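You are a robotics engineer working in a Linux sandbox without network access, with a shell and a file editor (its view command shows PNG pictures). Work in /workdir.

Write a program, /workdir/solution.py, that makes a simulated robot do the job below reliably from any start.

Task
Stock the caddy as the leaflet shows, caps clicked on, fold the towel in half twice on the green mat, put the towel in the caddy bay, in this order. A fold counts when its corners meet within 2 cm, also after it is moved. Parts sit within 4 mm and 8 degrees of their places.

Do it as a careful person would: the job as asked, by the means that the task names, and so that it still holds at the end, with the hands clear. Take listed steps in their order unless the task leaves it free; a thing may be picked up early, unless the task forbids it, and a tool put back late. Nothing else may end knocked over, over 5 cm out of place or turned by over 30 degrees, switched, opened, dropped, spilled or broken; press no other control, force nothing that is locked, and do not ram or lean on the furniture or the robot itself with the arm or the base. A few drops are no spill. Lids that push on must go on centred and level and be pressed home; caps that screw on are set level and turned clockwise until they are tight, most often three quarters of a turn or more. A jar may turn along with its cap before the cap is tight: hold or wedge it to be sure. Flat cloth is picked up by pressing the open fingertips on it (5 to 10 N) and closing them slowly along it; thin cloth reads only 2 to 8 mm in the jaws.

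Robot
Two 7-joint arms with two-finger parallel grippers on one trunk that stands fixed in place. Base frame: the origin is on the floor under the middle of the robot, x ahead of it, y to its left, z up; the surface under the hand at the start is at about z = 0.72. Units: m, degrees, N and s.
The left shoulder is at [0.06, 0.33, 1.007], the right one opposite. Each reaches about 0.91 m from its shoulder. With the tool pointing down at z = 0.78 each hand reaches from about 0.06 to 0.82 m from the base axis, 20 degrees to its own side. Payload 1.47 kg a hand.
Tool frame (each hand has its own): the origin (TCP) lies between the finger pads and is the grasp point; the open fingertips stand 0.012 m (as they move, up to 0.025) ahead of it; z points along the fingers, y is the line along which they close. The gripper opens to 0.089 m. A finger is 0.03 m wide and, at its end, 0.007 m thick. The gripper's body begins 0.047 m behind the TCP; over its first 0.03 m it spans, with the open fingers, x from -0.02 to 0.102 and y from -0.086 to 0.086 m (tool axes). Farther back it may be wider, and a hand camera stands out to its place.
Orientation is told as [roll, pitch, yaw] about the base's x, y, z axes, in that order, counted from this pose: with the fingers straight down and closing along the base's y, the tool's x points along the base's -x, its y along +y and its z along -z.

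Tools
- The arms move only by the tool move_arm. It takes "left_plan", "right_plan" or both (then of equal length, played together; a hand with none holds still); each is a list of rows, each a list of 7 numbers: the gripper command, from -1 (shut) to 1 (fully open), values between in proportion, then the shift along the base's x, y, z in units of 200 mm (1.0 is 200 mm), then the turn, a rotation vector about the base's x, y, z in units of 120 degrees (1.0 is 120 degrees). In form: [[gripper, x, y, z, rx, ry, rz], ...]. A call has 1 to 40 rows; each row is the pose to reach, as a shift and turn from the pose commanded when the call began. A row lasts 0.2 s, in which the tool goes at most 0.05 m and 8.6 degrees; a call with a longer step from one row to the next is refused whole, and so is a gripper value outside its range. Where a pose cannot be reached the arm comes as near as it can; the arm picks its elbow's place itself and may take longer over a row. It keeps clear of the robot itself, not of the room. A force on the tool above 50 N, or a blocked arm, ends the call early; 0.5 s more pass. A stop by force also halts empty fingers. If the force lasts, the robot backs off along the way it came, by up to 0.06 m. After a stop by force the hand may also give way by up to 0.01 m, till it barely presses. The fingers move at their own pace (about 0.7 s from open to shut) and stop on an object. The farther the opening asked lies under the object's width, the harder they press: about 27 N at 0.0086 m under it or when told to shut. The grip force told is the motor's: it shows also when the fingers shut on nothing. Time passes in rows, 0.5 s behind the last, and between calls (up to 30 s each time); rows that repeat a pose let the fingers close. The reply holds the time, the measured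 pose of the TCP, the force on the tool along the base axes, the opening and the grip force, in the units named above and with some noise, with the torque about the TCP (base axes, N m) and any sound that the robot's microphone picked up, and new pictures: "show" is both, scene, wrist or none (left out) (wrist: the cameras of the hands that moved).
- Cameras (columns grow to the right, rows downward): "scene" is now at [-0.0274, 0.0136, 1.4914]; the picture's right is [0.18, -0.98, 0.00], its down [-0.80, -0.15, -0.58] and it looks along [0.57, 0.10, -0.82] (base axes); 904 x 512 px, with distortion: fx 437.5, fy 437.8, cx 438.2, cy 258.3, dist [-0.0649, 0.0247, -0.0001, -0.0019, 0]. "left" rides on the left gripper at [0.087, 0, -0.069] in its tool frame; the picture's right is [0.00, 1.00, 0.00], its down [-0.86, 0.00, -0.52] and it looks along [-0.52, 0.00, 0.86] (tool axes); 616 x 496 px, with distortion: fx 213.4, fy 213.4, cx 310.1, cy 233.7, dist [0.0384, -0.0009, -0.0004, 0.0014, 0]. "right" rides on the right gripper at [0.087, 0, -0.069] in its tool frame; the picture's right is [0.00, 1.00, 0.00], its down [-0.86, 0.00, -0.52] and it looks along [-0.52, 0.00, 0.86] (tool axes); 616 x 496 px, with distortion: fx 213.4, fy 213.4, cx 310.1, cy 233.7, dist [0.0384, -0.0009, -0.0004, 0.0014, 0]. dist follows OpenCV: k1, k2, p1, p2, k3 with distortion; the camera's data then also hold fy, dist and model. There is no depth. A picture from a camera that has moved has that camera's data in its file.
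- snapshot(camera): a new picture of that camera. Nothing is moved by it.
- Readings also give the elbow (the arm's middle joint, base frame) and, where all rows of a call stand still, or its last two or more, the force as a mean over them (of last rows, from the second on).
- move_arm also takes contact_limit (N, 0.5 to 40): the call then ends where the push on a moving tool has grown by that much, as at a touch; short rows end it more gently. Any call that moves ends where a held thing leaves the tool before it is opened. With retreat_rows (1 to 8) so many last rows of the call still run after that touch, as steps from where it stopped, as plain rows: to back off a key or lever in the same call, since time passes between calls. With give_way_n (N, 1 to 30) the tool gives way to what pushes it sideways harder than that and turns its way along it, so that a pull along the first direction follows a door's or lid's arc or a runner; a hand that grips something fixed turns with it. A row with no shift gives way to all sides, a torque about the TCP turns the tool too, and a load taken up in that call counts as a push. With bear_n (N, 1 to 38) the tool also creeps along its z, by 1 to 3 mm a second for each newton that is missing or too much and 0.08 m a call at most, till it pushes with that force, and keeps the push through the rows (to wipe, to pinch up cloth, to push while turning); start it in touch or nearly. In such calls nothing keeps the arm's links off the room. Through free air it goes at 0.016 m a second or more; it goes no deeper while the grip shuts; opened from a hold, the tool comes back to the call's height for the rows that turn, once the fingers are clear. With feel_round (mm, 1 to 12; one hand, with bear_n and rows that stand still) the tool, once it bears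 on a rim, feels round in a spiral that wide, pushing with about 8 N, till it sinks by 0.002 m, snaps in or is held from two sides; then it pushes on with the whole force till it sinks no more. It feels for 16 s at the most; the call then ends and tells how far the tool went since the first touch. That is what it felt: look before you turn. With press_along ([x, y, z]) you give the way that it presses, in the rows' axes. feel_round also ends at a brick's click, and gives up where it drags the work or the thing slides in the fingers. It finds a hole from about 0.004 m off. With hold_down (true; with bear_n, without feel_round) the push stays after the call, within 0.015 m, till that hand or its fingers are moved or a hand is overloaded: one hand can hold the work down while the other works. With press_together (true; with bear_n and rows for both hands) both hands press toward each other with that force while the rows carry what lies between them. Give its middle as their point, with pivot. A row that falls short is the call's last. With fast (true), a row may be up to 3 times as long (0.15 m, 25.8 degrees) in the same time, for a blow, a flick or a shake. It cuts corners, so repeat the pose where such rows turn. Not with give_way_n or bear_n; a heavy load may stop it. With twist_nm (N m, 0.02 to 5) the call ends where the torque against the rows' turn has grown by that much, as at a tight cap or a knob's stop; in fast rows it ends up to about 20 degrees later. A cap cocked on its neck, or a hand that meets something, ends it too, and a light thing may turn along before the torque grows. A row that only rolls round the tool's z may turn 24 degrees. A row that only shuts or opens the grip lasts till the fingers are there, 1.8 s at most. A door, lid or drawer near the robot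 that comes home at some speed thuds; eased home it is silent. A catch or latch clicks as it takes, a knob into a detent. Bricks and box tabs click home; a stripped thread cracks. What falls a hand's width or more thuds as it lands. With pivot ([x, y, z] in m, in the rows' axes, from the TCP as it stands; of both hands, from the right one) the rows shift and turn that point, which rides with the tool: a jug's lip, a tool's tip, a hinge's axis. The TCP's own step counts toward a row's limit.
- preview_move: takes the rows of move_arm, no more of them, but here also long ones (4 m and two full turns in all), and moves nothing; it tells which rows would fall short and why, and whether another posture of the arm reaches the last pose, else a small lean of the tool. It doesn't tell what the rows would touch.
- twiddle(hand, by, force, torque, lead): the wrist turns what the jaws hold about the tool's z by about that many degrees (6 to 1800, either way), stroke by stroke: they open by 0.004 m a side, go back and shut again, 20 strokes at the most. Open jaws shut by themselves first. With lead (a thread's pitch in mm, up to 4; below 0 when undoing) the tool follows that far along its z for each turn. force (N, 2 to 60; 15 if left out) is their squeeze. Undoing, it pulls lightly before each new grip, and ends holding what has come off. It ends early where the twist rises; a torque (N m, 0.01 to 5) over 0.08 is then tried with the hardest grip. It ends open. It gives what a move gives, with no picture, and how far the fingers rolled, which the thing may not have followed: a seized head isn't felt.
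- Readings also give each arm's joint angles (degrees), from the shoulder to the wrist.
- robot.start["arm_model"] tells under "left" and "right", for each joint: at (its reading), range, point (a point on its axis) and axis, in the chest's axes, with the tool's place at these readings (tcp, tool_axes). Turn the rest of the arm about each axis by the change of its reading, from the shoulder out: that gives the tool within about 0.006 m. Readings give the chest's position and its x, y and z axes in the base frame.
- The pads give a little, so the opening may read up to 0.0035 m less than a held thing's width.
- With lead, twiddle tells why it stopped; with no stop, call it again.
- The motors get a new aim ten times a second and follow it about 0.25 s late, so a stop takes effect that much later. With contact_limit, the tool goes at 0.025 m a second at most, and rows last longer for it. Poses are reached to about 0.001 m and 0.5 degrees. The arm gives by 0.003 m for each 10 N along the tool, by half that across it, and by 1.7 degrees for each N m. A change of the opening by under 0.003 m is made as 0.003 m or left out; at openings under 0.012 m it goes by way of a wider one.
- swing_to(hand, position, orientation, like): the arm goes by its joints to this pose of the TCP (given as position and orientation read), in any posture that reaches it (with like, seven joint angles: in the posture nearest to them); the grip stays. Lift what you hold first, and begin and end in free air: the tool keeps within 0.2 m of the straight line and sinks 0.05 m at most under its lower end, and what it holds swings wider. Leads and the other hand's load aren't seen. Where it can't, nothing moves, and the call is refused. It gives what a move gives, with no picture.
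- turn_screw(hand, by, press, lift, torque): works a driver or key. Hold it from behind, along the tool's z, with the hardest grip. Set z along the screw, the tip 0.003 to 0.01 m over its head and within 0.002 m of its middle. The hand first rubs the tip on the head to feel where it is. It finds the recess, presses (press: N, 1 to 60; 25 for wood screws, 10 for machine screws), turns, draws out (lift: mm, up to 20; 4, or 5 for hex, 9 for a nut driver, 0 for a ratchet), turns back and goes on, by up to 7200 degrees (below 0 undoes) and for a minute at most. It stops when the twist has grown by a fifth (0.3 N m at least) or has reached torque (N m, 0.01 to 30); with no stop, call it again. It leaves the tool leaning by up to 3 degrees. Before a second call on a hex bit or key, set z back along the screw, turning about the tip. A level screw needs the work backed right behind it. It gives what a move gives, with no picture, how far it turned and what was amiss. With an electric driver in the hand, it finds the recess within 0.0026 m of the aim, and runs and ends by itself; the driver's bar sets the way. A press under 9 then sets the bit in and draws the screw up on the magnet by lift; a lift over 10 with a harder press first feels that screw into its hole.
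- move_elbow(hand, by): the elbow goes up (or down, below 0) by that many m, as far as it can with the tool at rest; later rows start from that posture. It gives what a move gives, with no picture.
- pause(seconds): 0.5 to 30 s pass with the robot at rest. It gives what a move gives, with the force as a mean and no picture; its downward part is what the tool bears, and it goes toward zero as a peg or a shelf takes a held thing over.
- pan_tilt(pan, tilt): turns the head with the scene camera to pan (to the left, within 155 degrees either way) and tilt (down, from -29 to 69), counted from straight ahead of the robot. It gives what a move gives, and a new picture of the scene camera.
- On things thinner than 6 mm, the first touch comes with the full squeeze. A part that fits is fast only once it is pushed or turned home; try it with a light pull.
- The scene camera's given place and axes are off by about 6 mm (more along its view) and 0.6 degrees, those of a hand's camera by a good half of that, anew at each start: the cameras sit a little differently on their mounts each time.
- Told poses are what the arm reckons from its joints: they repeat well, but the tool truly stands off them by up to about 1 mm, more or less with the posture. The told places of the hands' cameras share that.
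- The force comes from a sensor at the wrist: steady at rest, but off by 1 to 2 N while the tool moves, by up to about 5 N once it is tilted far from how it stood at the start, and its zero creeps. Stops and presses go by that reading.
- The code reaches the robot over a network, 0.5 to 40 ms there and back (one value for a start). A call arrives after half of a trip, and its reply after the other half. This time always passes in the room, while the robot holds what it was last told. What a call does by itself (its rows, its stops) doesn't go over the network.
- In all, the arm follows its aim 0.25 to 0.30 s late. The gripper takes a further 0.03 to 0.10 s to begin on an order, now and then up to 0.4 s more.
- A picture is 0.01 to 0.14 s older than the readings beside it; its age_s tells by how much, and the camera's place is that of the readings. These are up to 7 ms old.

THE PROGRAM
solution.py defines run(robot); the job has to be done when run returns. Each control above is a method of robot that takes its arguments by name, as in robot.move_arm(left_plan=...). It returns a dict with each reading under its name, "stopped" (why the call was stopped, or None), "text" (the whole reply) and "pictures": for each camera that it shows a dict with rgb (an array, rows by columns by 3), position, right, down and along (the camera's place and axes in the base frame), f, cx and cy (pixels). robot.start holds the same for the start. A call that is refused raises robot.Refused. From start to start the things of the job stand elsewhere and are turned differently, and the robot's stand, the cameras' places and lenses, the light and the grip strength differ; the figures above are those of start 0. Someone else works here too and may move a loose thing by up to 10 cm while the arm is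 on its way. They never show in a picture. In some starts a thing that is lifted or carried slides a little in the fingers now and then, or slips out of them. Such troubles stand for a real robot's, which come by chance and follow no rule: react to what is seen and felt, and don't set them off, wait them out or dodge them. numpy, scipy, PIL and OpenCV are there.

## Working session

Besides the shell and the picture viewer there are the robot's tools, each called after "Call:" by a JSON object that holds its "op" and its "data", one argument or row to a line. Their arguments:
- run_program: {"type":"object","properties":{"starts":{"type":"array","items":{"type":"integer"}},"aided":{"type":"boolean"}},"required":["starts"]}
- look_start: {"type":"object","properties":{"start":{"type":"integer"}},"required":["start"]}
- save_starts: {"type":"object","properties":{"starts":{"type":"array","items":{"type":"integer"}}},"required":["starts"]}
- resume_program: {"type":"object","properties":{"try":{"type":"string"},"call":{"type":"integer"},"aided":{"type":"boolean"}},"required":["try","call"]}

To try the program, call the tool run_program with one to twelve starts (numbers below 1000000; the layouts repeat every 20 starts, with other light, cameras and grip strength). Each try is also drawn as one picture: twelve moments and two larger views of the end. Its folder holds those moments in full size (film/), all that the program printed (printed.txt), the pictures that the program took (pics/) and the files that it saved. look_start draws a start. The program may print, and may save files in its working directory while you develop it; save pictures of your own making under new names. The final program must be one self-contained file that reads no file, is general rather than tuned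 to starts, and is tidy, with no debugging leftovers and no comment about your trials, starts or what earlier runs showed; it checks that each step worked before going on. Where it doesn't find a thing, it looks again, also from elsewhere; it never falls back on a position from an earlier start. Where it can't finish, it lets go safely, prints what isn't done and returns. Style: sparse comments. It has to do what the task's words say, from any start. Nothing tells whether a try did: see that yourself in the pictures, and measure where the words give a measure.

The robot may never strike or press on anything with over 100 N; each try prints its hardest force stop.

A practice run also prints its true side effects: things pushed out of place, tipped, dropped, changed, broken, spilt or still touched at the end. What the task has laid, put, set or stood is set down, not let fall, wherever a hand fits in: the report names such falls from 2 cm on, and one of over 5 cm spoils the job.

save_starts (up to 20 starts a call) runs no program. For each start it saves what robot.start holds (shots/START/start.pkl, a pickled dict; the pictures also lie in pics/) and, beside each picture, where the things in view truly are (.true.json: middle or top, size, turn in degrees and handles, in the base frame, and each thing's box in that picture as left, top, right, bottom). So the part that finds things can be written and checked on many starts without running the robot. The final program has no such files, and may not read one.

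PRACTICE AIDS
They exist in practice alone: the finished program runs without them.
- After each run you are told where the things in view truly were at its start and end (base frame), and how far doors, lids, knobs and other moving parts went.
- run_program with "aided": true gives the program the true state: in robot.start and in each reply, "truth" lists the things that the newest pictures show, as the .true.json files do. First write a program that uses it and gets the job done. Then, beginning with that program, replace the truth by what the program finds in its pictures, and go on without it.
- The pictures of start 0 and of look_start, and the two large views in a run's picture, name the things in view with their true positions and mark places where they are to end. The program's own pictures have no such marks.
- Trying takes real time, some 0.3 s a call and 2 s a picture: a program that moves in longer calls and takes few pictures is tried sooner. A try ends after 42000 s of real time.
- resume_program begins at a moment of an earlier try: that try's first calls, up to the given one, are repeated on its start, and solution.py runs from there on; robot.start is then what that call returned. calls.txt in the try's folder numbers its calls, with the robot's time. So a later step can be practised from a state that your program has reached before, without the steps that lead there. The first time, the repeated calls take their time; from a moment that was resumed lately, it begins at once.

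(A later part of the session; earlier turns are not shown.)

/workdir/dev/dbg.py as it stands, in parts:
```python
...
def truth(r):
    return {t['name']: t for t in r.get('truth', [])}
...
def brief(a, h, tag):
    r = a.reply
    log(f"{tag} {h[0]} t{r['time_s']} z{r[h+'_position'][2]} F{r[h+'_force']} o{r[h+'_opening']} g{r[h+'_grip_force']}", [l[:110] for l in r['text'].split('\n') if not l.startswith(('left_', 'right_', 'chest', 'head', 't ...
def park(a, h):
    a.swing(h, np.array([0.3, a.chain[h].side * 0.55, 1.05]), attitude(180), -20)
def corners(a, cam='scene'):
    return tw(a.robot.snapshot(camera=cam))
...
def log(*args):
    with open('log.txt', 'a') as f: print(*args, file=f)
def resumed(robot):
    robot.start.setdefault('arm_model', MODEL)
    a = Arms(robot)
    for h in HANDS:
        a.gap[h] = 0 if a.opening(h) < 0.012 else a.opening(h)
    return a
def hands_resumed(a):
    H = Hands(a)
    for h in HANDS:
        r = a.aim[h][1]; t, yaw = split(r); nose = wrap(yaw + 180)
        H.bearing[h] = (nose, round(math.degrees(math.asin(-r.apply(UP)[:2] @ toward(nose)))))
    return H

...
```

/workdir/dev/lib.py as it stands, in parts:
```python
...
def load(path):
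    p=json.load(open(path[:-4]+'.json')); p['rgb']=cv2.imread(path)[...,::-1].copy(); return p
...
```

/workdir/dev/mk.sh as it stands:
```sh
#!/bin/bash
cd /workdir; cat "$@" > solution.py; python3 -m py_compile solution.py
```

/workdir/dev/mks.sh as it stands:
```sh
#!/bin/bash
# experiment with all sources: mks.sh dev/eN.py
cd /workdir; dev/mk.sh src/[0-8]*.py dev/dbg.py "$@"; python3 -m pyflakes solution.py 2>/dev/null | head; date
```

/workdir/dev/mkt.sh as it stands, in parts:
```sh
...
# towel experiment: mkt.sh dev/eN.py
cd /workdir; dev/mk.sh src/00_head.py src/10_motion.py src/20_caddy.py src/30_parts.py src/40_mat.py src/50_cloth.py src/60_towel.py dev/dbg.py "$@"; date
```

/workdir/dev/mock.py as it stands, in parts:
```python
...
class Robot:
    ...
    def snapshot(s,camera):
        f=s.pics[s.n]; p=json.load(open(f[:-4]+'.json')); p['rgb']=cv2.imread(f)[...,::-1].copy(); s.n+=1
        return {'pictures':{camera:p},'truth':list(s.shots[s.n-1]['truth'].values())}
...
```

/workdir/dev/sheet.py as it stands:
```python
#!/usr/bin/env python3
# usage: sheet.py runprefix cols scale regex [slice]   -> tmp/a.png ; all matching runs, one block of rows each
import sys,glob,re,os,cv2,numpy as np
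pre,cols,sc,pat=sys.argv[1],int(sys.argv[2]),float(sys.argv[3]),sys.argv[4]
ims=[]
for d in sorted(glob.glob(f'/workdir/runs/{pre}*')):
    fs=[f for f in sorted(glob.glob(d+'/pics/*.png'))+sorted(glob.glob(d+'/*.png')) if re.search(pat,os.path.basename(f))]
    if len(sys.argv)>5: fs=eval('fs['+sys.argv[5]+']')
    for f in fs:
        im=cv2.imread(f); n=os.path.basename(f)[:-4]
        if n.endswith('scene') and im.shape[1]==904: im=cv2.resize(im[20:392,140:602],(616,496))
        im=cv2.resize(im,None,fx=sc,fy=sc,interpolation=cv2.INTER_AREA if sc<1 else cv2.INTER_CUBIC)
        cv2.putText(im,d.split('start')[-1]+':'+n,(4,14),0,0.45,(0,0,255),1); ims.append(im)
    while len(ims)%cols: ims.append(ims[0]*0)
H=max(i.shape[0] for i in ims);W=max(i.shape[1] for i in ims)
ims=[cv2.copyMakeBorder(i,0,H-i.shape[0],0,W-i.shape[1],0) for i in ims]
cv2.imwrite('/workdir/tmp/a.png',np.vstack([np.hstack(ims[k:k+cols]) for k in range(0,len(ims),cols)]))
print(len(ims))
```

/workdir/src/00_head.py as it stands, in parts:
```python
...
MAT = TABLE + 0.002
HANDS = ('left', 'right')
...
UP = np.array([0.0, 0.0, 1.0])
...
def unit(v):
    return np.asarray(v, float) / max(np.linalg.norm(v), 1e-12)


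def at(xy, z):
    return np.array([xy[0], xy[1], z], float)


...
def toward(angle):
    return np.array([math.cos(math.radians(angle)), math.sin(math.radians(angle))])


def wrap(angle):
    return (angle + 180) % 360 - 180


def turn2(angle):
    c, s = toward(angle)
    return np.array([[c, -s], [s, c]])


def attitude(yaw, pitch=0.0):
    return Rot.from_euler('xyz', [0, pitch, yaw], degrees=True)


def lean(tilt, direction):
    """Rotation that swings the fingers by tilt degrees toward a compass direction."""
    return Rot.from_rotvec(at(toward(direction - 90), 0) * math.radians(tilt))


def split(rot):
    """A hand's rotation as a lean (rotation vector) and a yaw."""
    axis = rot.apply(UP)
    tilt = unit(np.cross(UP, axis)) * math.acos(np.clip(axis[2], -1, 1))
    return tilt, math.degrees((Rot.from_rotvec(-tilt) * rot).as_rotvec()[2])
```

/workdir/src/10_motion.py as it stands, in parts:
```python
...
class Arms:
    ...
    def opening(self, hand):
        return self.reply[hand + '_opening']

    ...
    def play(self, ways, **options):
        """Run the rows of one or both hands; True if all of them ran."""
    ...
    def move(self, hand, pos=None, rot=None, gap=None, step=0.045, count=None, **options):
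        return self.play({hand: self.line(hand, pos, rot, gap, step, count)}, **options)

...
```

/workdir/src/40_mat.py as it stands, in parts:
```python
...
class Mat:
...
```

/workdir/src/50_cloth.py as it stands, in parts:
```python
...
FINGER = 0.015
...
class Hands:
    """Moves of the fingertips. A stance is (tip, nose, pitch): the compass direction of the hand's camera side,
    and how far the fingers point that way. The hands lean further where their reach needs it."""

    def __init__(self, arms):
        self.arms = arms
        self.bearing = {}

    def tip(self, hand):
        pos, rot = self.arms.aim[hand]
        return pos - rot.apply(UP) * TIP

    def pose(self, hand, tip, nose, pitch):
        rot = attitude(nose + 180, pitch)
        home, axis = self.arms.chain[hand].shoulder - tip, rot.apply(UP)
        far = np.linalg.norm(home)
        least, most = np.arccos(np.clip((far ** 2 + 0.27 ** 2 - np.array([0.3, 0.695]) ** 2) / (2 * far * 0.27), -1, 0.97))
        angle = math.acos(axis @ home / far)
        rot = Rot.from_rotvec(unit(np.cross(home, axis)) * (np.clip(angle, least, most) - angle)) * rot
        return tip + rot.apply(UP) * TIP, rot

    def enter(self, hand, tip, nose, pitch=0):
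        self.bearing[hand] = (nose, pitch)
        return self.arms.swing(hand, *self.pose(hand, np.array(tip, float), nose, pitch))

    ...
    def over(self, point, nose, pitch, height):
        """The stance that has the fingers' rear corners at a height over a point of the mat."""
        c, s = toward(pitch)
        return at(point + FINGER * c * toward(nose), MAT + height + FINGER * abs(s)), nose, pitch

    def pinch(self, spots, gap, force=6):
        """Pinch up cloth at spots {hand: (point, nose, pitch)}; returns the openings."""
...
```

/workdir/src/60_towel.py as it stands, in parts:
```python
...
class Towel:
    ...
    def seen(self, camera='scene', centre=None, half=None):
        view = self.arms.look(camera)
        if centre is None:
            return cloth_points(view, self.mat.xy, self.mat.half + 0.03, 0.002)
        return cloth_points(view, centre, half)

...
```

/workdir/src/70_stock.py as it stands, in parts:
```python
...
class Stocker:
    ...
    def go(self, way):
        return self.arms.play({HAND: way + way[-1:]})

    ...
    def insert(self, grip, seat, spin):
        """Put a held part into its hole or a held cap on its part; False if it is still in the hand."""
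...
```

Call:
{"op": "resume_program", "data": {
  "try": "019_start2",
  "call": 111,
  "aided": true
}}

```text
start 2: the program ran to its end; ended at 218 s after 19 calls; force stops 0; side effects: kit towel is still touched; picture: runs/021_start2/film.png
truly, at the start (base frame, m): cleaning caddy middle [0.645, -0.17, 0.738], turned -88.0 degrees; air duster can middle [0.42, 0.004, 0.8], turned -12.0 degrees; wipes pot middle [0.436, -0.22, 0.761], turned 5.0 degrees; blue spray bottle middle [0.393, -0.152, 0.772], turned -2.0 degrees; green spray bottle middle [0.479, -0.127, 0.772], turned -2.0 degrees; swab tube middle [0.351, -0.301, 0.759], turned 92.0 degrees; keyboard brush middle [0.384, -0.356, 0.76], turned -135.0 degrees; label remover bottle middle [0.39, -0.065, 0.757], turned 38.0 degrees; blue spray cap middle [0.34, -0.101, 0.733], turned 177.0 degrees; green spray cap middle [0.37, -0.242, 0.733], turned -146.0 degrees; red spray cap middle [0.327, -0.353, 0.733], turned -12.0 degrees; teal pot lid middle [0.472, -0.326, 0.728], turned -70.0 degrees; towel middle [0.505, 0.295, 0.74], its own corners [[0.535, 0.346, 0.723], [0.598, 0.261, 0.76], [0.581, 0.204, 0.723], [0.371, 0.29, 0.723]], 30% lying open; green mat top [0.56, 0.25, 0.722], turned -90.0 degrees; caddy bay top [0.643, -0.1, 0.725], turned -88.0 degrees
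truly, at the end (base frame, m): cleaning caddy middle [0.649, -0.176, 0.738], turned -90.0 degrees; air duster can middle [0.42, 0.004, 0.8], turned -12.0 degrees; wipes pot middle [0.436, -0.22, 0.761], turned 5.0 degrees; blue spray bottle middle [0.393, -0.152, 0.772], turned -2.0 degrees; green spray bottle middle [0.479, -0.127, 0.772], turned -2.0 degrees; swab tube middle [0.351, -0.301, 0.759], turned 92.0 degrees; keyboard brush middle [0.384, -0.356, 0.76], turned -135.0 degrees; label remover bottle middle [0.39, -0.065, 0.757], turned 38.0 degrees; blue spray cap middle [0.34, -0.101, 0.733], turned 177.0 degrees; green spray cap middle [0.37, -0.242, 0.733], turned -146.0 degrees; red spray cap middle [0.327, -0.353, 0.733], turned -12.0 degrees; teal pot lid middle [0.472, -0.326, 0.728], turned -70.0 degrees; towel middle [0.54, 0.222, 0.815], its own corners [[0.509, 0.303, 0.731], [0.578, 0.175, 0.723], [0.476, 0.187, 0.751], [0.447, 0.155, 0.776]], 15% lying open; caddy bay top [0.649, -0.106, 0.725], turned -90.0 degrees
```

```bash
cd /workdir; cat runs/021_start2/log.txt; python3 dev/sheet.py 021 3 0.7 '^1.*(scene|left|right)' -6:
```

```text
edge 0.42100000000000004 0.6030000000000002
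press r t196.7 z0.7536 F[-0.9, -0.5, 0.8] o0.0495 g0.0 
pushed r t198.0 z0.7519 F[-1.6, -0.3, 2.3] o0.0495 g0.3 
edge 0.42400000000000004 0.6040000000000002
   towel [[0.425, 0.394, 0.729], [0.429, 0.097, 0.723], [0.441, 0.087, 0.723], [0.415, 0.38, 0.724]] open 0.5 top 0.749 sides [0.018 0.297 0.016 0.294]
 up r t215.6 z0.7838 F[-0.3, -0.7, -0.1] o0.0099 g22.6 
 up l t215.6 z0.7807 F[-0.4, 0.4, -0.4] o0.0024 g4.4 
{'right': 0.0099, 'left': 0.0024}
   towel [[0.422, 0.376, 0.73], [0.426, 0.116, 0.723], [0.444, 0.113, 0.723], [0.413, 0.35, 0.724]] open 0.42 top 0.772 sides [0.028 0.26  0.018 0.239]
span0 0.15244889958461108
   towel [[0.509, 0.303, 0.731], [0.578, 0.175, 0.723], [0.477, 0.186, 0.751], [0.447, 0.156, 0.776]] open 0.15 top 0.916 sides [0.166 0.146 0.105 0.049]
   towel [[0.509, 0.303, 0.731], [0.578, 0.175, 0.723], [0.476, 0.187, 0.751], [0.447, 0.156, 0.776]] open 0.15 top 0.916 sides [0.166 0.146 0.106 0.049]
6
```

View /workdir/tmp/a.png

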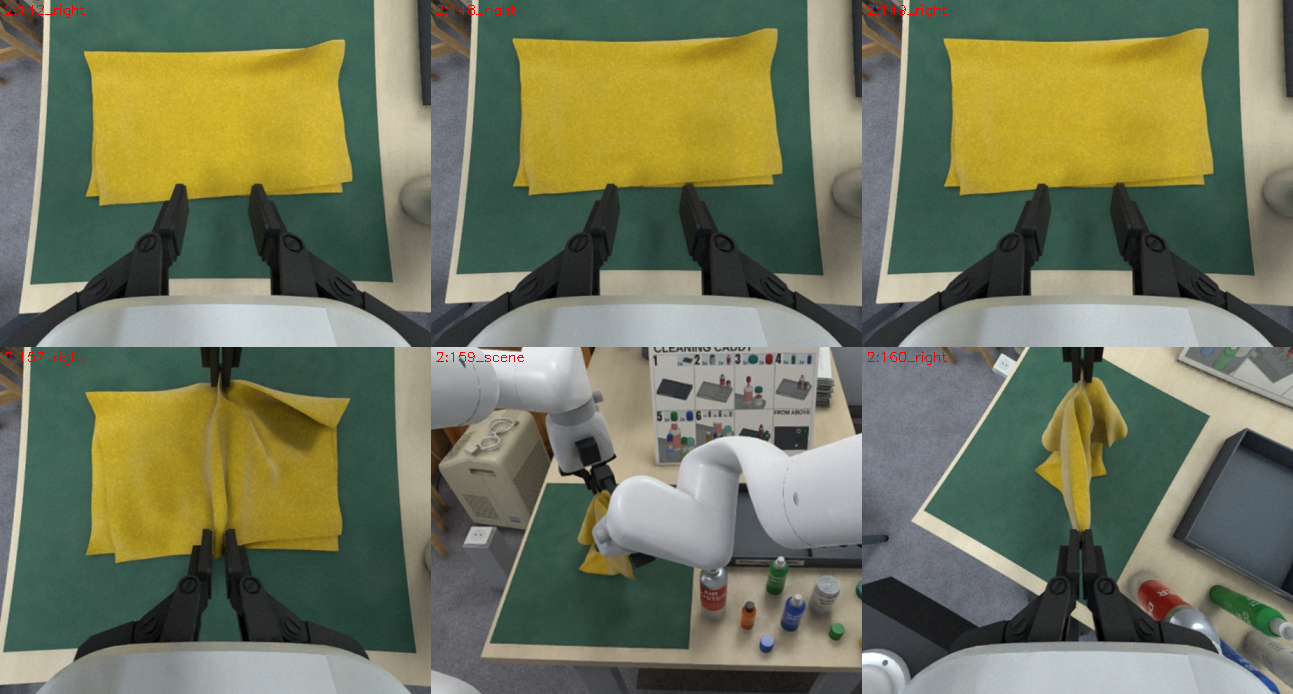

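```bash
cd /workdir && cat > dev/e15.py <<'EOF'

def run(robot):
    a = resumed(robot); T = Towel(a); H = T.hands = hands_resumed(a)
    T.mat = Mat(0.5603, 0.2494, 0, 0.46, 0.40)
    a.fix.update(scene=np.array([0.0047, -0.0034, 0.0051, -0.0057, -0.0015, -0.0062]), left=np.array([0.0003, -0.0017, -0.0097, -0.0023, 0.006, 0.0031]), right=np.array([-0.0016, -0.0012, 0.0016, 0.0023, -0.0071, 0.0023]))
    Y = 0.243; gap = 0.065; P = 30
    H.enter('right', [0.43, Y, 0.98], 0, P)
    H.go({'right': [H.over(np.array([0.42, Y]), 0, P, 0.05)]}, gap=gap)
    def edge():
        pts = T.seen('right', (0.5, Y), 0.14)
        near = pts[np.abs(pts[:, 1] - Y) < 0.03][:, 0]
        log('edge', near.min(), near.max()); return near.min()
    x = edge()
    H.go({'right': [H.over(np.array([x + 0.012, Y]), 0, P, 0.006)]}, step=0.02)
    press = {'bear_n': 3, 'press_along': [0, 0, -1]}
    a.play({'right': [(*a.aim['right'], gap)] * 6}, **press); brief(a, 'right', 'press')
    a.move('right', a.aim['right'][0] + [0.016, 0, 0], step=0.004, **press); brief(a, 'right', 'pushed'); corners(a, 'right')
    H.go({'right': [(H.tip('right') + [0, 0, 0.02],), H.over(np.array([0.41, Y]), 0, P, 0.05)]}, step=0.02)
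    x = edge(); corners(a, 'right')
    H.enter('left', [0.6, Y, 0.9], 0, 0)
    spots = {'right': (np.array([x + 0.003, Y]), 0, P), 'left': (np.array([0.592, Y]), 0, 0)}
    log(H.pinch(spots, gap)); corners(a, 'right')
    for k in range(5):
        H.go({h: [(H.tip(h) + [0, 0, 0.028],)] for h in HANDS}, step=0.015)
        log(a.opening('left'), a.opening('right')); corners(a, 'right')
    corners(a)
EOF
dev/mks.sh dev/e15.py
```

```text
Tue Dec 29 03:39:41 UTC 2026
```

Call:
{"op": "resume_program", "data": {
  "try": "019_start2",
  "call": 111,
  "aided": true
}}

```text
start 2: the program ran to its end; ended at 221 s after 28 calls; force stops 0; side effects: kit towel is still touched; picture: runs/022_start2/film.png
truly, at the start (base frame, m): cleaning caddy middle [0.645, -0.17, 0.738], turned -88.0 degrees; air duster can middle [0.42, 0.004, 0.8], turned -12.0 degrees; wipes pot middle [0.436, -0.22, 0.761], turned 5.0 degrees; blue spray bottle middle [0.393, -0.152, 0.772], turned -2.0 degrees; green spray bottle middle [0.479, -0.127, 0.772], turned -2.0 degrees; swab tube middle [0.351, -0.301, 0.759], turned 92.0 degrees; keyboard brush middle [0.384, -0.356, 0.76], turned -135.0 degrees; label remover bottle middle [0.39, -0.065, 0.757], turned 38.0 degrees; blue spray cap middle [0.34, -0.101, 0.733], turned 177.0 degrees; green spray cap middle [0.37, -0.242, 0.733], turned -146.0 degrees; red spray cap middle [0.327, -0.353, 0.733], turned -12.0 degrees; teal pot lid middle [0.472, -0.326, 0.728], turned -70.0 degrees; towel middle [0.505, 0.295, 0.74], its own corners [[0.535, 0.346, 0.723], [0.598, 0.261, 0.76], [0.581, 0.204, 0.723], [0.371, 0.29, 0.723]], 30% lying open; green mat top [0.56, 0.25, 0.722], turned -90.0 degrees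; caddy bay top [0.643, -0.1, 0.725], turned -88.0 degrees
truly, at the end (base frame, m): cleaning caddy middle [0.649, -0.176, 0.738], turned -90.0 degrees; air duster can middle [0.42, 0.004, 0.8], turned -12.0 degrees; wipes pot middle [0.436, -0.22, 0.761], turned 5.0 degrees; blue spray bottle middle [0.393, -0.152, 0.772], turned -2.0 degrees; green spray bottle middle [0.479, -0.127, 0.772], turned -2.0 degrees; label remover bottle middle [0.39, -0.065, 0.757], turned 38.0 degrees; blue spray cap middle [0.34, -0.101, 0.733], turned 177.0 degrees; green spray cap middle [0.37, -0.242, 0.733], turned -146.0 degrees; towel middle [0.521, 0.239, 0.837], its own corners [[0.426, 0.253, 0.77], [0.469, 0.243, 0.74], [0.482, 0.231, 0.755], [0.418, 0.251, 0.791]], 8% lying open; caddy bay top [0.649, -0.106, 0.725], turned -90.0 degrees
```

```bash
cd /workdir; cat runs/022_start2/log.txt; python3 dev/sheet.py 022 3 0.7 '^1.*(scene|left|right)' -10:-1
```

```text
edge 0.42100000000000004 0.6030000000000002
press r t197.5 z0.7517 F[-0.9, -0.2, 0.6] o0.0649 g0.0 
pushed r t199.1 z0.7498 F[-1.9, 0.0, 2.6] o0.0649 g0.9 
   towel [[0.425, 0.394, 0.729], [0.429, 0.097, 0.723], [0.441, 0.087, 0.723], [0.415, 0.377, 0.723]] open 0.49 top 0.749 sides [0.021 0.297 0.016 0.291]
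edge 0.42400000000000004 0.6030000000000002
   towel [[0.425, 0.394, 0.729], [0.428, 0.097, 0.723], [0.441, 0.087, 0.723], [0.415, 0.377, 0.723]] open 0.5 top 0.749 sides [0.021 0.297 0.016 0.291]
 up r t215.7 z0.7816 F[-0.7, -0.6, 0.0] o0.0029 g4.9 
 up l t215.7 z0.7794 F[0.1, 0.3, -0.2] o0.0033 g3.5 
{'right': 0.0029, 'left': 0.0033}
   towel [[0.419, 0.36, 0.73], [0.44, 0.107, 0.723], [0.462, 0.105, 0.723], [0.42, 0.346, 0.725]] open 0.42 top 0.78 sides [0.015 0.254 0.022 0.245]
0.0033 0.0029
   towel [[0.42, 0.346, 0.731], [0.448, 0.118, 0.723], [0.469, 0.119, 0.724], [0.421, 0.331, 0.725]] open 0.38 top 0.808 sides [0.016 0.23  0.021 0.217]
0.0033 0.0029
   towel [[0.422, 0.323, 0.729], [0.454, 0.138, 0.723], [0.473, 0.141, 0.725], [0.422, 0.306, 0.725]] open 0.3 top 0.836 sides [0.017 0.188 0.019 0.173]
0.0033 0.0029
   towel [[0.42, 0.283, 0.729], [0.463, 0.166, 0.723], [0.476, 0.173, 0.726], [0.421, 0.265, 0.734]] open 0.19 top 0.864 sides [0.019 0.125 0.015 0.107]
0.0033 0.0029
   towel [[0.425, 0.263, 0.744], [0.469, 0.202, 0.723], [0.477, 0.21, 0.73], [0.419, 0.255, 0.763]] open 0.11 top 0.891 sides [0.021 0.078 0.013 0.08 ]
0.0033 0.0029
   towel [[0.426, 0.254, 0.77], [0.469, 0.243, 0.74], [0.482, 0.231, 0.755], [0.418, 0.253, 0.79]] open 0.08 top 0.919 sides [0.022 0.054 0.023 0.076]
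   towel [[0.426, 0.253, 0.77], [0.469, 0.243, 0.74], [0.482, 0.231, 0.755], [0.418, 0.251, 0.791]] open 0.08 top 0.919 sides [0.023 0.053 0.023 0.076]
9
```

View /workdir/tmp/a.png

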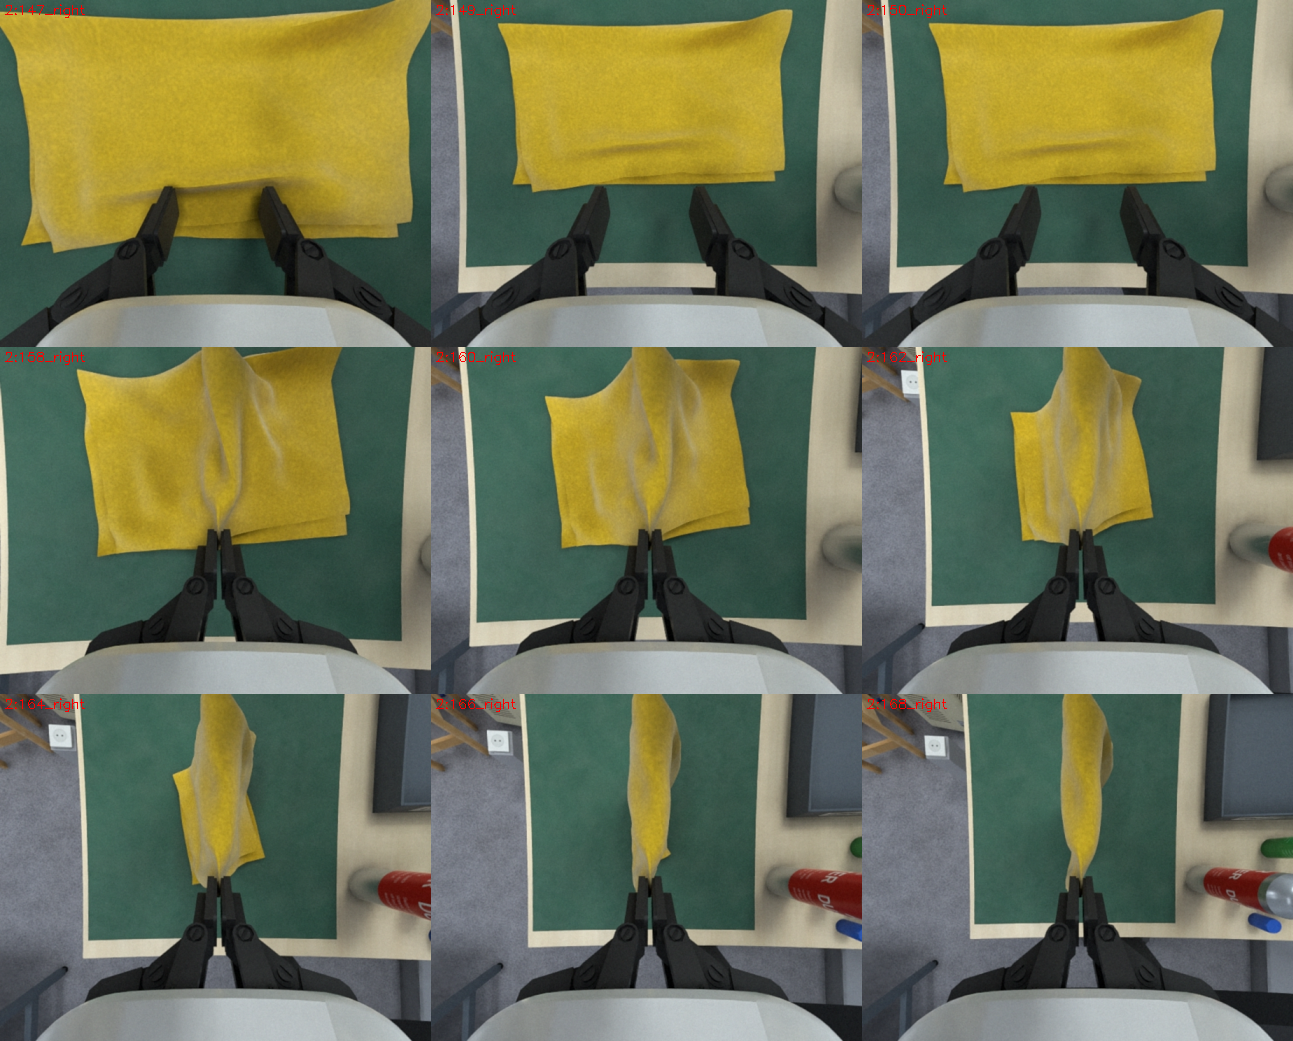

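```bash
cd /workdir && sed -n 1,45p src/20_caddy.py; python3 - <<'EOF'
import json,glob,numpy as np
for s in range(20):
    T={}
    for f in glob.glob(f'/workdir/shots/{s}/pics/*.true.json'):
        j=json.load(open(f))
        for t in (j if isinstance(j,list) else j.get('things',j)): T[t['name']]=t
    b=T.get('caddy bay'); m=T.get('green mat'); 
    if s==0: print(T['towel'], b)
    p=np.array(b.get('top',b.get('centre'))[:2])
    print(s,p,b['yaw'],(m.get('top') or m.get('centre'))[:2],round(np.hypot(*(p-[.06,.33])),2))
EOF
```

```text
# ---------------------------------------------------------------- the caddy

# Caddy axes: u toward the row of large holes, v toward the bay. Holes as (u, v, radius), after the leaflet.
HOLES = {
    'can': (0.072, -0.0693, 0.0277), 'pot': (0.072, -0.1395, 0.0267),
    'blue bottle': (0.0, -0.0693, 0.0207), 'green bottle': (0.0, -0.1395, 0.0207),
    'swab tube': (-0.0701, -0.0571, 0.0155), 'brush': (-0.0701, -0.1032, 0.0135), 'remover': (-0.0701, -0.1493, 0.0155),
}
CADDY_HALF = np.array([0.116, 0.175])
CADDY_TOP = TABLE + 0.036
CADDY_FLOOR = TABLE + 0.005
PLATE = np.array([0.0, -0.104])
BAY = np.array([0.0, 0.070])
BAY_HALF = np.array([0.111, 0.1])


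class Caddy:
    def __init__(self, x, y, yaw):
        self.xy, self.yaw = np.array([x, y], float), float(yaw)

    def world(self, uv):
        return self.xy + np.asarray(uv, float) @ turn2(self.yaw).T

    def local(self, xy):
        return (np.asarray(xy, float) - self.xy) @ turn2(self.yaw)

    def hole(self, name):
        return self.world(HOLES[name][:2])

    def ground(self, xy):
        """The height of what a thing at these places rests on."""
        uv = self.local(xy)
        sunk = (np.abs(uv - BAY) < BAY_HALF).all(-1)
        return np.where((np.abs(uv) > CADDY_HALF).any(-1), TABLE, np.where(sunk, CADDY_FLOOR, CADDY_TOP))


def lifted(xy, z):
    return np.concatenate([xy, np.broadcast_to(z, xy.shape[:-1])[..., None]], -1)


def level_grid(centre, half, cell, z):
    xs, ys = (np.arange(c - h, c + h + cell / 2, cell) for c, h in zip(centre, np.broadcast_to(half, 2)))
    return lifted(np.stack(np.meshgrid(xs, ys, indexing='ij'), -1), z)

{'name': 'towel', 'centre': [0.52, 0.37, 0.741], 'corners': [[0.618, 0.389, 0.724], [0.45, 0.434, 0.725], [0.394, 0.327, 0.743], [0.547, 0.266, 0.723]], 'top_z': 0.792, 'own_corners': [[0.562, 0.407, 0.723], [0.575, 0.302, 0.741], [0.547, 0.266, 0.723], [0.405, 0.326, 0.723]], 'lies_open': 0.25, 'box': [333, 148, 432, 261]} {'name': 'caddy bay', 'top': [0.64, 0.028, 0.725], 'size': [0.2, 0.222], 'yaw': -91.0}
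0 [0.64  0.028] -91.0 [0.56, 0.35] 0.65
1 [ 0.69  -0.076] -92.0 [0.61, 0.3] 0.75
2 [ 0.643 -0.1  ] -88.0 [0.56, 0.25] 0.72
3 [ 0.645 -0.126] -93.0 [0.56, 0.25] 0.74
4 [ 0.712 -0.037] -90.0 [0.61, 0.3] 0.75
5 [ 0.699 -0.115] -89.0 [0.61, 0.25] 0.78
6 [ 0.729 -0.184] -86.0 [0.66, 0.15] 0.84
7 [ 0.698 -0.116] -93.0 [0.61, 0.25] 0.78
8 [ 0.635 -0.095] -88.0 [0.56, 0.25] 0.72Traceback (most recent call last):
  File "<stdin>", line 10, in <module>
AttributeError: 'NoneType' object has no attribute 'get'
```

```bash
cd /workdir && python3 - <<'EOF'
import re
p='src/50_cloth.py'; s=open(p).read()
s=s.replace('''    """Moves of the fingertips. A stance is (tip, nose, pitch): the compass direction of the hand's camera side,
    and how far the fingers point that way. The hands lean further where their reach needs it."""''','''    """Moves of the fingertips. A stance is (tip, nose, pitch, roll): the compass direction of the hand's camera
    side, how far the fingers point that way, and how far to the left of it. The hands lean further where their
    reach needs it."""''')
s=s.replace('''    def pose(self, hand, tip, nose, pitch):
        rot = attitude(nose + 180, pitch)
''','''    def pose(self, hand, tip, nose, pitch, roll=0):
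        rot = lean(roll, nose + 90) * attitude(nose + 180, pitch)
''')
s=s.replace("self.bearing[hand] = (nose, pitch)","self.bearing[hand] = (nose, pitch, 0)")
s=s.replace("MAT + height + FINGER * abs(s)), nose, pitch","MAT + height + FINGER * abs(s)), nose, pitch, 0")
open(p,'w').write(s)
p='dev/dbg.py'; s=open(p).read()
s=s.replace('''        r = a.aim[h][1]; t, yaw = split(r); nose = wrap(yaw + 180)
        H.bearing[h] = (nose, round(math.degrees(math.asin(-r.apply(UP)[:2] @ toward(nose)))))''','''        r = a.aim[h][1]; nose = wrap(split(r)[1] + 180)
        f = lambda v: (r.inv() * lean(v[2], v[0] + 90) * attitude(v[0] + 180, v[1])).as_rotvec()
        H.bearing[h] = tuple(optimize.least_squares(f, [nose, 0, 0]).x.round(1))''')
s+='''
def spread_of(a, tag, cam='scene'):
    t = truth(a.robot.snapshot(camera=cam)).get('towel')
    if not t: return log(tag, 'no towel')
    c = np.array(t['own_corners']); d = c[:, None] - c[None]
    log(tag, 'mean', c.mean(0).round(3), 'rel', ((c - c.mean(0)) * 1000).round().astype(int).tolist(), 'max xy %.0f 3d %.0f' % (1000 * np.linalg.norm(d[..., :2], axis=2).max(), 1000 * np.linalg.norm(d, axis=2).max()), 'open', t['lies_open'], 'top', t['top_z'], 'o', a.opening('left'), a.opening('right'))
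    return c
def start2(robot):
    a = resumed(robot); T = Towel(a); H = T.hands = hands_resumed(a)
    T.mat = Mat(0.5603, 0.2494, 0, 0.46, 0.40)
    a.fix.update(scene=np.array([0.0047, -0.0034, 0.0051, -0.0057, -0.0015, -0.0062]), left=np.array([0.0003, -0.0017, -0.0097, -0.0023, 0.006, 0.0031]), right=np.array([-0.0016, -0.0012, 0.0016, 0.0023, -0.0071, 0.0023]))
    return a, T, H
'''
open(p,'w').write(s)
EOF
python3 -c "
import sys; sys.path.insert(0,'dev')
from lib import *
print((lean(30,90)).apply(-UP), attitude(180,25).apply(-UP))"
tail -2 runs/022_start2/calls.txt
cat > dev/e16.py <<'EOF'

def run(robot):
    a, T, H = start2(robot)
    log(H.bearing)
    L, R = H.tip('left'), H.tip('right')
    spread_of(a, 'hang')
    H.go({'left': [(L + [0.02, 0, 0],)]}, step=0.005, contact_limit=1.5)
    L = H.tip('left') - [0.002, 0, 0]; log('span', L[0] - R[0])
    spread_of(a, 'taut')
    path = ((0.36, 0.19, 0), (0.36, 0.15, 10), (0.335, 0.115, 20), (0.28, 0.075, 30), (0.21, 0.025, 40), (0.2, 0.016, 40))
    H.go({h: [(np.array([x, y, MAT + z]), 0, p, r) for y, z, r in path] for h, x, p in (('left', L[0], 0), ('right', R[0], 30))}, step=0.02)
    spread_of(a, 'laid', 'right')
    a.play({'right': [(*a.aim['right'], 0.02)]})
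    H.go({'right': [(H.tip('right') + [-0.03, 0, 0.005],), (H.tip('right') + [-0.05, 0, 0.1], 0, 30, 0)]}, step=0.02)
    spread_of(a, 'right off', 'right')
    H.go({'right': [(np.array([0.35, 0.1, 0.95]), 45, 35, 0)]})
    H.go({'left': [(H.tip('left') + [-0.04, 0.05, 0.1], 0, 0, 0), (np.array([0.5, 0.3, MAT + 0.27]), 0, 0, 0)]}, step=0.03)
    spread_of(a, 'hung by M', 'right'); corners(a)
    w = unit([0.18, -0.15])
    H.go({'left': [(at(np.array([0.45, 0.33]) + s * w, MAT + z), 0, 0, r) for s, z, r in ((0, 0.24, 0), (0.01, 0.2, 5), (0.06, 0.16, 15), (0.15, 0.085, 30), (0.215, 0.02, 40))]}, step=0.02)
    spread_of(a, 'relaid', 'right')
    a.play({'left': [(*a.aim['left'], 0.02)]})
    H.go({'left': [(H.tip('left') + [0.02, -0.01, 0.005],), (H.tip('left') + [0.03, -0.01, 0.1], 0, 0, 0)]}, step=0.02)
    spread_of(a, 'free', 'right')
    for h in ('right', 'left'): H.park(h)
    spread_of(a, 'end')
EOF
dev/mks.sh dev/e16.py
```

```text
[ 0.         0.5       -0.8660254] [ 4.22618262e-01 -5.17558102e-17 -9.06307787e-01]
138 220.6 s snapshot
139 220.7 s snapshot
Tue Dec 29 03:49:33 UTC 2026
```

Call:
{"op": "resume_program", "data": {
  "try": "022_start2",
  "call": 139,
  "aided": true
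}}

```text
start 2: the program ran to its end; ended at 250 s after 20 calls; force stops 0; side effects: none; picture: runs/023_start2/film.png
truly, at the start (base frame, m): cleaning caddy middle [0.645, -0.17, 0.738], turned -88.0 degrees; air duster can middle [0.42, 0.004, 0.8], turned -12.0 degrees; wipes pot middle [0.436, -0.22, 0.761], turned 5.0 degrees; blue spray bottle middle [0.393, -0.152, 0.772], turned -2.0 degrees; green spray bottle middle [0.479, -0.127, 0.772], turned -2.0 degrees; swab tube middle [0.351, -0.301, 0.759], turned 92.0 degrees; keyboard brush middle [0.384, -0.356, 0.76], turned -135.0 degrees; label remover bottle middle [0.39, -0.065, 0.757], turned 38.0 degrees; blue spray cap middle [0.34, -0.101, 0.733], turned 177.0 degrees; green spray cap middle [0.37, -0.242, 0.733], turned -146.0 degrees; red spray cap middle [0.327, -0.353, 0.733], turned -12.0 degrees; teal pot lid middle [0.472, -0.326, 0.728], turned -70.0 degrees; towel middle [0.505, 0.295, 0.74], its own corners [[0.535, 0.346, 0.723], [0.598, 0.261, 0.76], [0.581, 0.204, 0.723], [0.371, 0.29, 0.723]], 30% lying open; green mat top [0.56, 0.25, 0.722], turned -90.0 degrees; caddy bay top [0.643, -0.1, 0.725], turned -88.0 degrees
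truly, at the end (base frame, m): cleaning caddy middle [0.649, -0.176, 0.738], turned -90.0 degrees; air duster can middle [0.42, 0.004, 0.8], turned -12.0 degrees; wipes pot middle [0.436, -0.22, 0.761], turned 5.0 degrees; blue spray bottle middle [0.393, -0.152, 0.772], turned -2.0 degrees; green spray bottle middle [0.479, -0.127, 0.772], turned -2.0 degrees; swab tube middle [0.351, -0.301, 0.759], turned 92.0 degrees; keyboard brush middle [0.384, -0.356, 0.76], turned -135.0 degrees; label remover bottle middle [0.39, -0.065, 0.757], turned 38.0 degrees; blue spray cap middle [0.34, -0.101, 0.733], turned 177.0 degrees; green spray cap middle [0.37, -0.242, 0.733], turned -146.0 degrees; red spray cap middle [0.327, -0.353, 0.733], turned -12.0 degrees; teal pot lid middle [0.472, -0.326, 0.728], turned -70.0 degrees; towel middle [0.524, 0.243, 0.738], its own corners [[0.449, 0.293, 0.73], [0.434, 0.262, 0.726], [0.416, 0.247, 0.726], [0.494, 0.356, 0.729]], 22% lying open; caddy bay top [0.649, -0.106, 0.725], turned -90.0 degrees
```

```bash
cd /workdir; cat runs/023_start2/log.txt; python3 dev/sheet.py 023 3 0.7 '^[12].*(scene|left|right)' -9:
```

```text
{'left': (np.float64(0.2), np.float64(-0.2), np.float64(0.1)), 'right': (np.float64(-0.3), np.float64(29.8), np.float64(-0.2))}
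hang mean [0.448 0.245 0.764] rel [[-23, 8, 6], [21, -1, -24], [34, -13, -8], [-30, 5, 27]] max xy 66 3d 75 open 0.09 top 0.919 o 0.0033 0.0029
span 0.17638868904767008
taut mean [0.454 0.248 0.763] rel [[-19, 10, 4], [24, -1, -23], [25, -11, -7], [-32, 2, 26]] max xy 58 3d 74 open 0.08 top 0.917 o 0.0033 0.0029
laid mean [0.463 0.336 0.726] rel [[-6, 15, 6], [26, 25, 2], [13, 2, -3], [-34, -42, -3]] max xy 90 3d 90 open 0.27 top 0.757 o 0.0033 0.0029
   !! 229.9 ['right hand out of reach, approached as far as the arm can: row 7 (row 7: the arm would meet the other arm; short by 0.01 m and 4.0 degrees)'] [[74, 28, -10, 106, -37, 36, 95]]
right off mean [0.463 0.336 0.726] rel [[-6, 15, 6], [26, 25, 2], [13, 2, -3], [-34, -42, -3]] max xy 90 3d 90 open 0.28 top 0.757 o 0.0033 0.0196
   !! 230.6 ['right hand out of reach, approached as far as the arm can: row 1 (row 1: the arm would meet the other arm; short by 0.008 m and 2.0 degrees)'] [[74, 27, -10, 108, -38, 35, 94]]
hung by M mean [0.47  0.3   0.788] rel [[22, -1, -8], [8, -15, -3], [-26, -23, 8], [-4, 40, 4]] max xy 67 3d 67 open 0.12 top 1.003 o 0.0029 0.0196
   towel [[0.492, 0.299, 0.78], [0.478, 0.284, 0.785], [0.444, 0.276, 0.797], [0.466, 0.34, 0.792]] open 0.12 top 1.003 sides [0.05  0.021 0.037 0.068]
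relaid mean [0.448 0.29  0.728] rel [[1, 3, 2], [-15, -27, -4], [-32, -41, 5], [45, 66, -1]] max xy 132 3d 132 open 0.21 top 0.767 o 0.0029 0.0196
free mean [0.448 0.29  0.728] rel [[1, 4, 2], [-14, -27, -2], [-32, -42, -2], [46, 66, 1]] max xy 134 3d 134 open 0.22 top 0.768 o 0.02 0.0196
end mean [0.448 0.29  0.728] rel [[1, 4, 2], [-14, -27, -2], [-32, -42, -2], [46, 66, 1]] max xy 134 3d 134 open 0.22 top 0.768 o 0.02 0.0196
9
```

View /workdir/tmp/a.png

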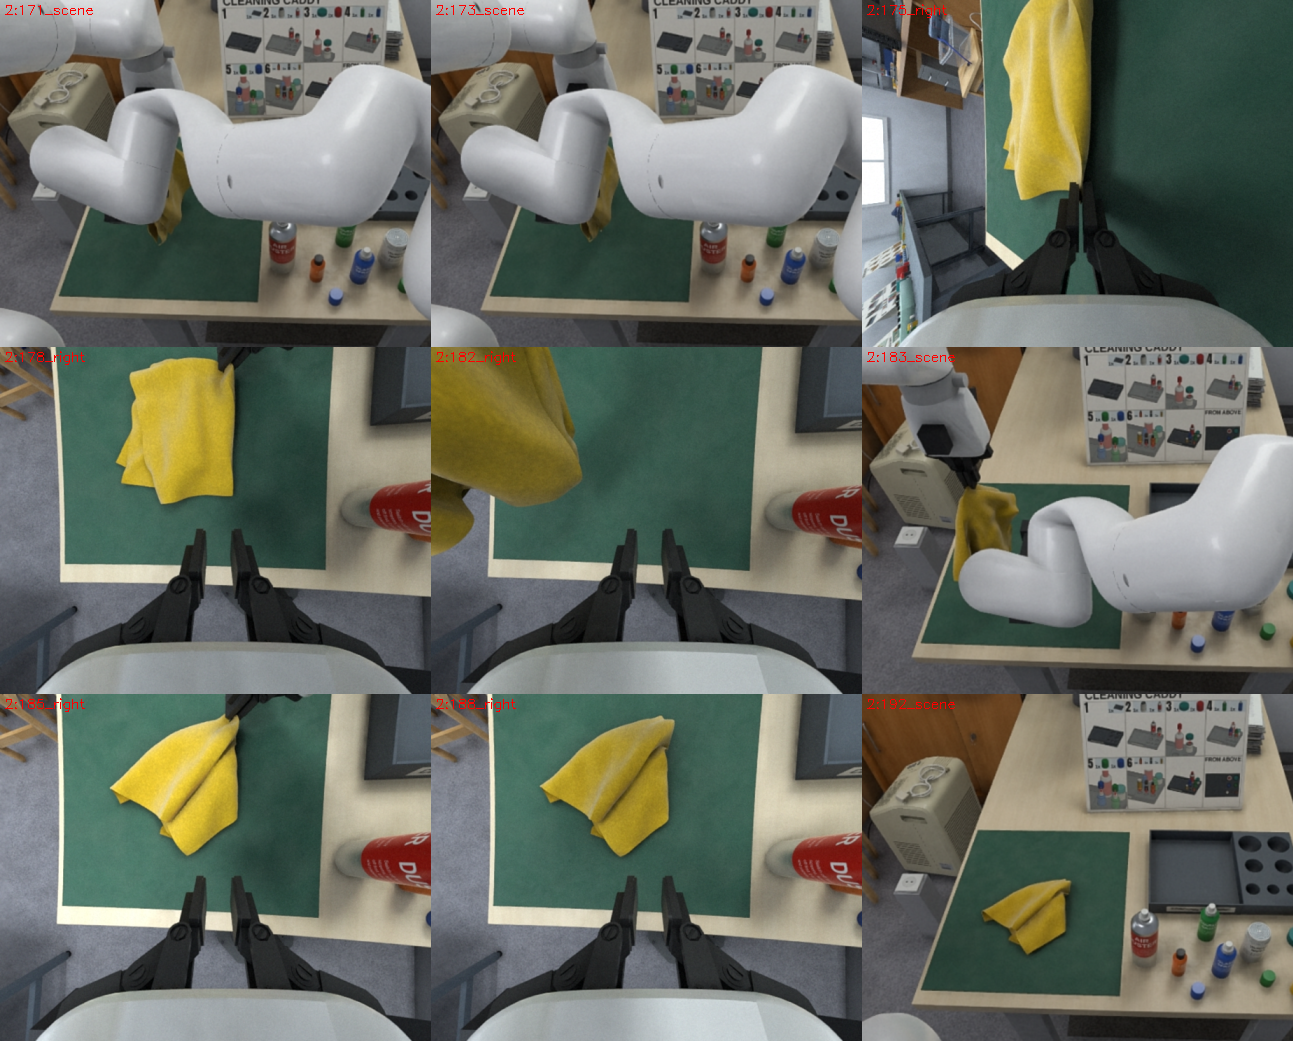

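```bash
cd /workdir
cat > dev/e17.py <<'EOF'

VAR = {'left': (0.025, 25, 0.075), 'right': (0.010, 3, 0.089)}
def run(robot):
    a, T, H = start2(robot)
    c = corners(a)
    for h, idx, nose in (('left', [0, 3], -45), ('right', [1, 2], 45)):
        inset, pitch, gap = VAR[h]
        p = c[idx, :2].mean(0)
        H.enter(h, at(p, 0.9 if h == 'left' else 1.0), nose, pitch)
        def rel(tag, cam=h):
            t = truth(a.robot.snapshot(camera=cam)).get('towel'); cc = np.array(t['own_corners'])[idx]
            ref = at(p, MAT) if tag in ('before', 'after', 'down') else H.tip(h)
            d = cc - ref; d[:, :2] = d[:, :2] @ turn2(nose)
            log(h, tag, (d * 1000).round().astype(int).tolist(), 'o', a.opening(h), a.reply[h + '_grip_force'])
        H.go({h: [H.over(p + inset * toward(nose), nose, pitch, 0.05)]}, gap=gap); rel('before')
        H.pinch({h: (p + inset * toward(nose), nose, pitch)}, gap); rel('held')
        t0 = H.tip(h)
        H.go({h: [(t0 + at(0.03 * toward(nose), 0.09),)]}); rel('high'); rel('high', 'scene')
        H.go({h: [(t0 - [0, 0, 0.022],)]}, step=0.02); rel('down')
        a.play({h: [(*a.aim[h], 0.04)]})
        H.go({h: [(H.tip(h) + at(-0.02 * toward(nose), 0.045),)]}, step=0.02); rel('after')
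        H.go({h: [(at(H.tip(h), 0.95),)]}); H.park(h)
EOF
dev/mks.sh dev/e17.py
```

```text
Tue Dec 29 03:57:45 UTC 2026
```

Call:
{"op": "resume_program", "data": {
  "try": "019_start2",
  "call": 111,
  "aided": true
}}

```text
start 2: the program ran to its end; ended at 230 s after 39 calls; force stops 0; side effects: none; picture: runs/024_start2/film.png
truly, at the start (base frame, m): cleaning caddy middle [0.645, -0.17, 0.738], turned -88.0 degrees; air duster can middle [0.42, 0.004, 0.8], turned -12.0 degrees; wipes pot middle [0.436, -0.22, 0.761], turned 5.0 degrees; blue spray bottle middle [0.393, -0.152, 0.772], turned -2.0 degrees; green spray bottle middle [0.479, -0.127, 0.772], turned -2.0 degrees; swab tube middle [0.351, -0.301, 0.759], turned 92.0 degrees; keyboard brush middle [0.384, -0.356, 0.76], turned -135.0 degrees; label remover bottle middle [0.39, -0.065, 0.757], turned 38.0 degrees; blue spray cap middle [0.34, -0.101, 0.733], turned 177.0 degrees; green spray cap middle [0.37, -0.242, 0.733], turned -146.0 degrees; red spray cap middle [0.327, -0.353, 0.733], turned -12.0 degrees; teal pot lid middle [0.472, -0.326, 0.728], turned -70.0 degrees; towel middle [0.505, 0.295, 0.74], its own corners [[0.535, 0.346, 0.723], [0.598, 0.261, 0.76], [0.581, 0.204, 0.723], [0.371, 0.29, 0.723]], 30% lying open; green mat top [0.56, 0.25, 0.722], turned -90.0 degrees; caddy bay top [0.643, -0.1, 0.725], turned -88.0 degrees
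truly, at the end (base frame, m): cleaning caddy middle [0.649, -0.176, 0.738], turned -90.0 degrees; air duster can middle [0.42, 0.004, 0.8], turned -12.0 degrees; wipes pot middle [0.436, -0.22, 0.761], turned 5.0 degrees; blue spray bottle middle [0.393, -0.152, 0.772], turned -2.0 degrees; green spray bottle middle [0.479, -0.127, 0.772], turned -2.0 degrees; swab tube middle [0.351, -0.301, 0.759], turned 92.0 degrees; keyboard brush middle [0.384, -0.356, 0.76], turned -135.0 degrees; label remover bottle middle [0.39, -0.065, 0.757], turned 38.0 degrees; blue spray cap middle [0.34, -0.101, 0.733], turned 177.0 degrees; green spray cap middle [0.37, -0.242, 0.733], turned -146.0 degrees; red spray cap middle [0.327, -0.353, 0.733], turned -12.0 degrees; teal pot lid middle [0.472, -0.326, 0.728], turned -70.0 degrees; towel middle [0.501, 0.25, 0.732], its own corners [[0.416, 0.37, 0.742], [0.419, 0.13, 0.723], [0.463, 0.096, 0.723], [0.41, 0.369, 0.744]], 37% lying open; green mat top [0.56, 0.25, 0.722], turned -90.0 degrees; caddy bay top [0.649, -0.106, 0.725], turned -90.0 degrees
```

```bash
cd /workdir; cat runs/024_start2/log.txt; python3 dev/sheet.py 024 4 0.6 '^1[4-9].*(left|right)' -10:
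```

```text
   towel [[0.425, 0.394, 0.729], [0.429, 0.097, 0.723], [0.442, 0.085, 0.723], [0.414, 0.382, 0.724]] open 0.5 top 0.749 sides [0.017 0.297 0.018 0.298]
left before [[0, 8, 7], [0, -8, 2]] o 0.0744 0.1
 up l t200.1 z0.7842 F[0.3, 0.7, 1.0] o0.004 g23.9 
left held [[-19, 0, 11], [-32, -2, 11]] o 0.004 23.9
left high [[-18, 1, 12], [-33, -1, 12]] o 0.004 23.9
left high [[-18, 1, 12], [-33, -1, 12]] o 0.004 23.9
left down [[19, 0, 30], [5, -2, 30]] o 0.004 23.7
left after [[3, 19, 18], [0, 14, 19]] o 0.04 0.0
right before [[15, 40, 1], [17, 47, 1]] o 0.0889 0.1
 up r t220.7 z0.7797 F[-0.2, 0.1, 0.0] o0.0015 g23.8 
right held [[-9, 39, -31], [-8, 4, -12]] o 0.0015 23.8
right high [[-39, 39, -121], [-8, -3, -12]] o 0.0015 24.1
right high [[-39, 39, -121], [-8, -3, -11]] o 0.0015 24.1
right down [[16, 39, 1], [19, -11, 3]] o 0.0015 23.7
right after [[16, 39, 1], [23, -16, 1]] o 0.0396 0.0
12
```

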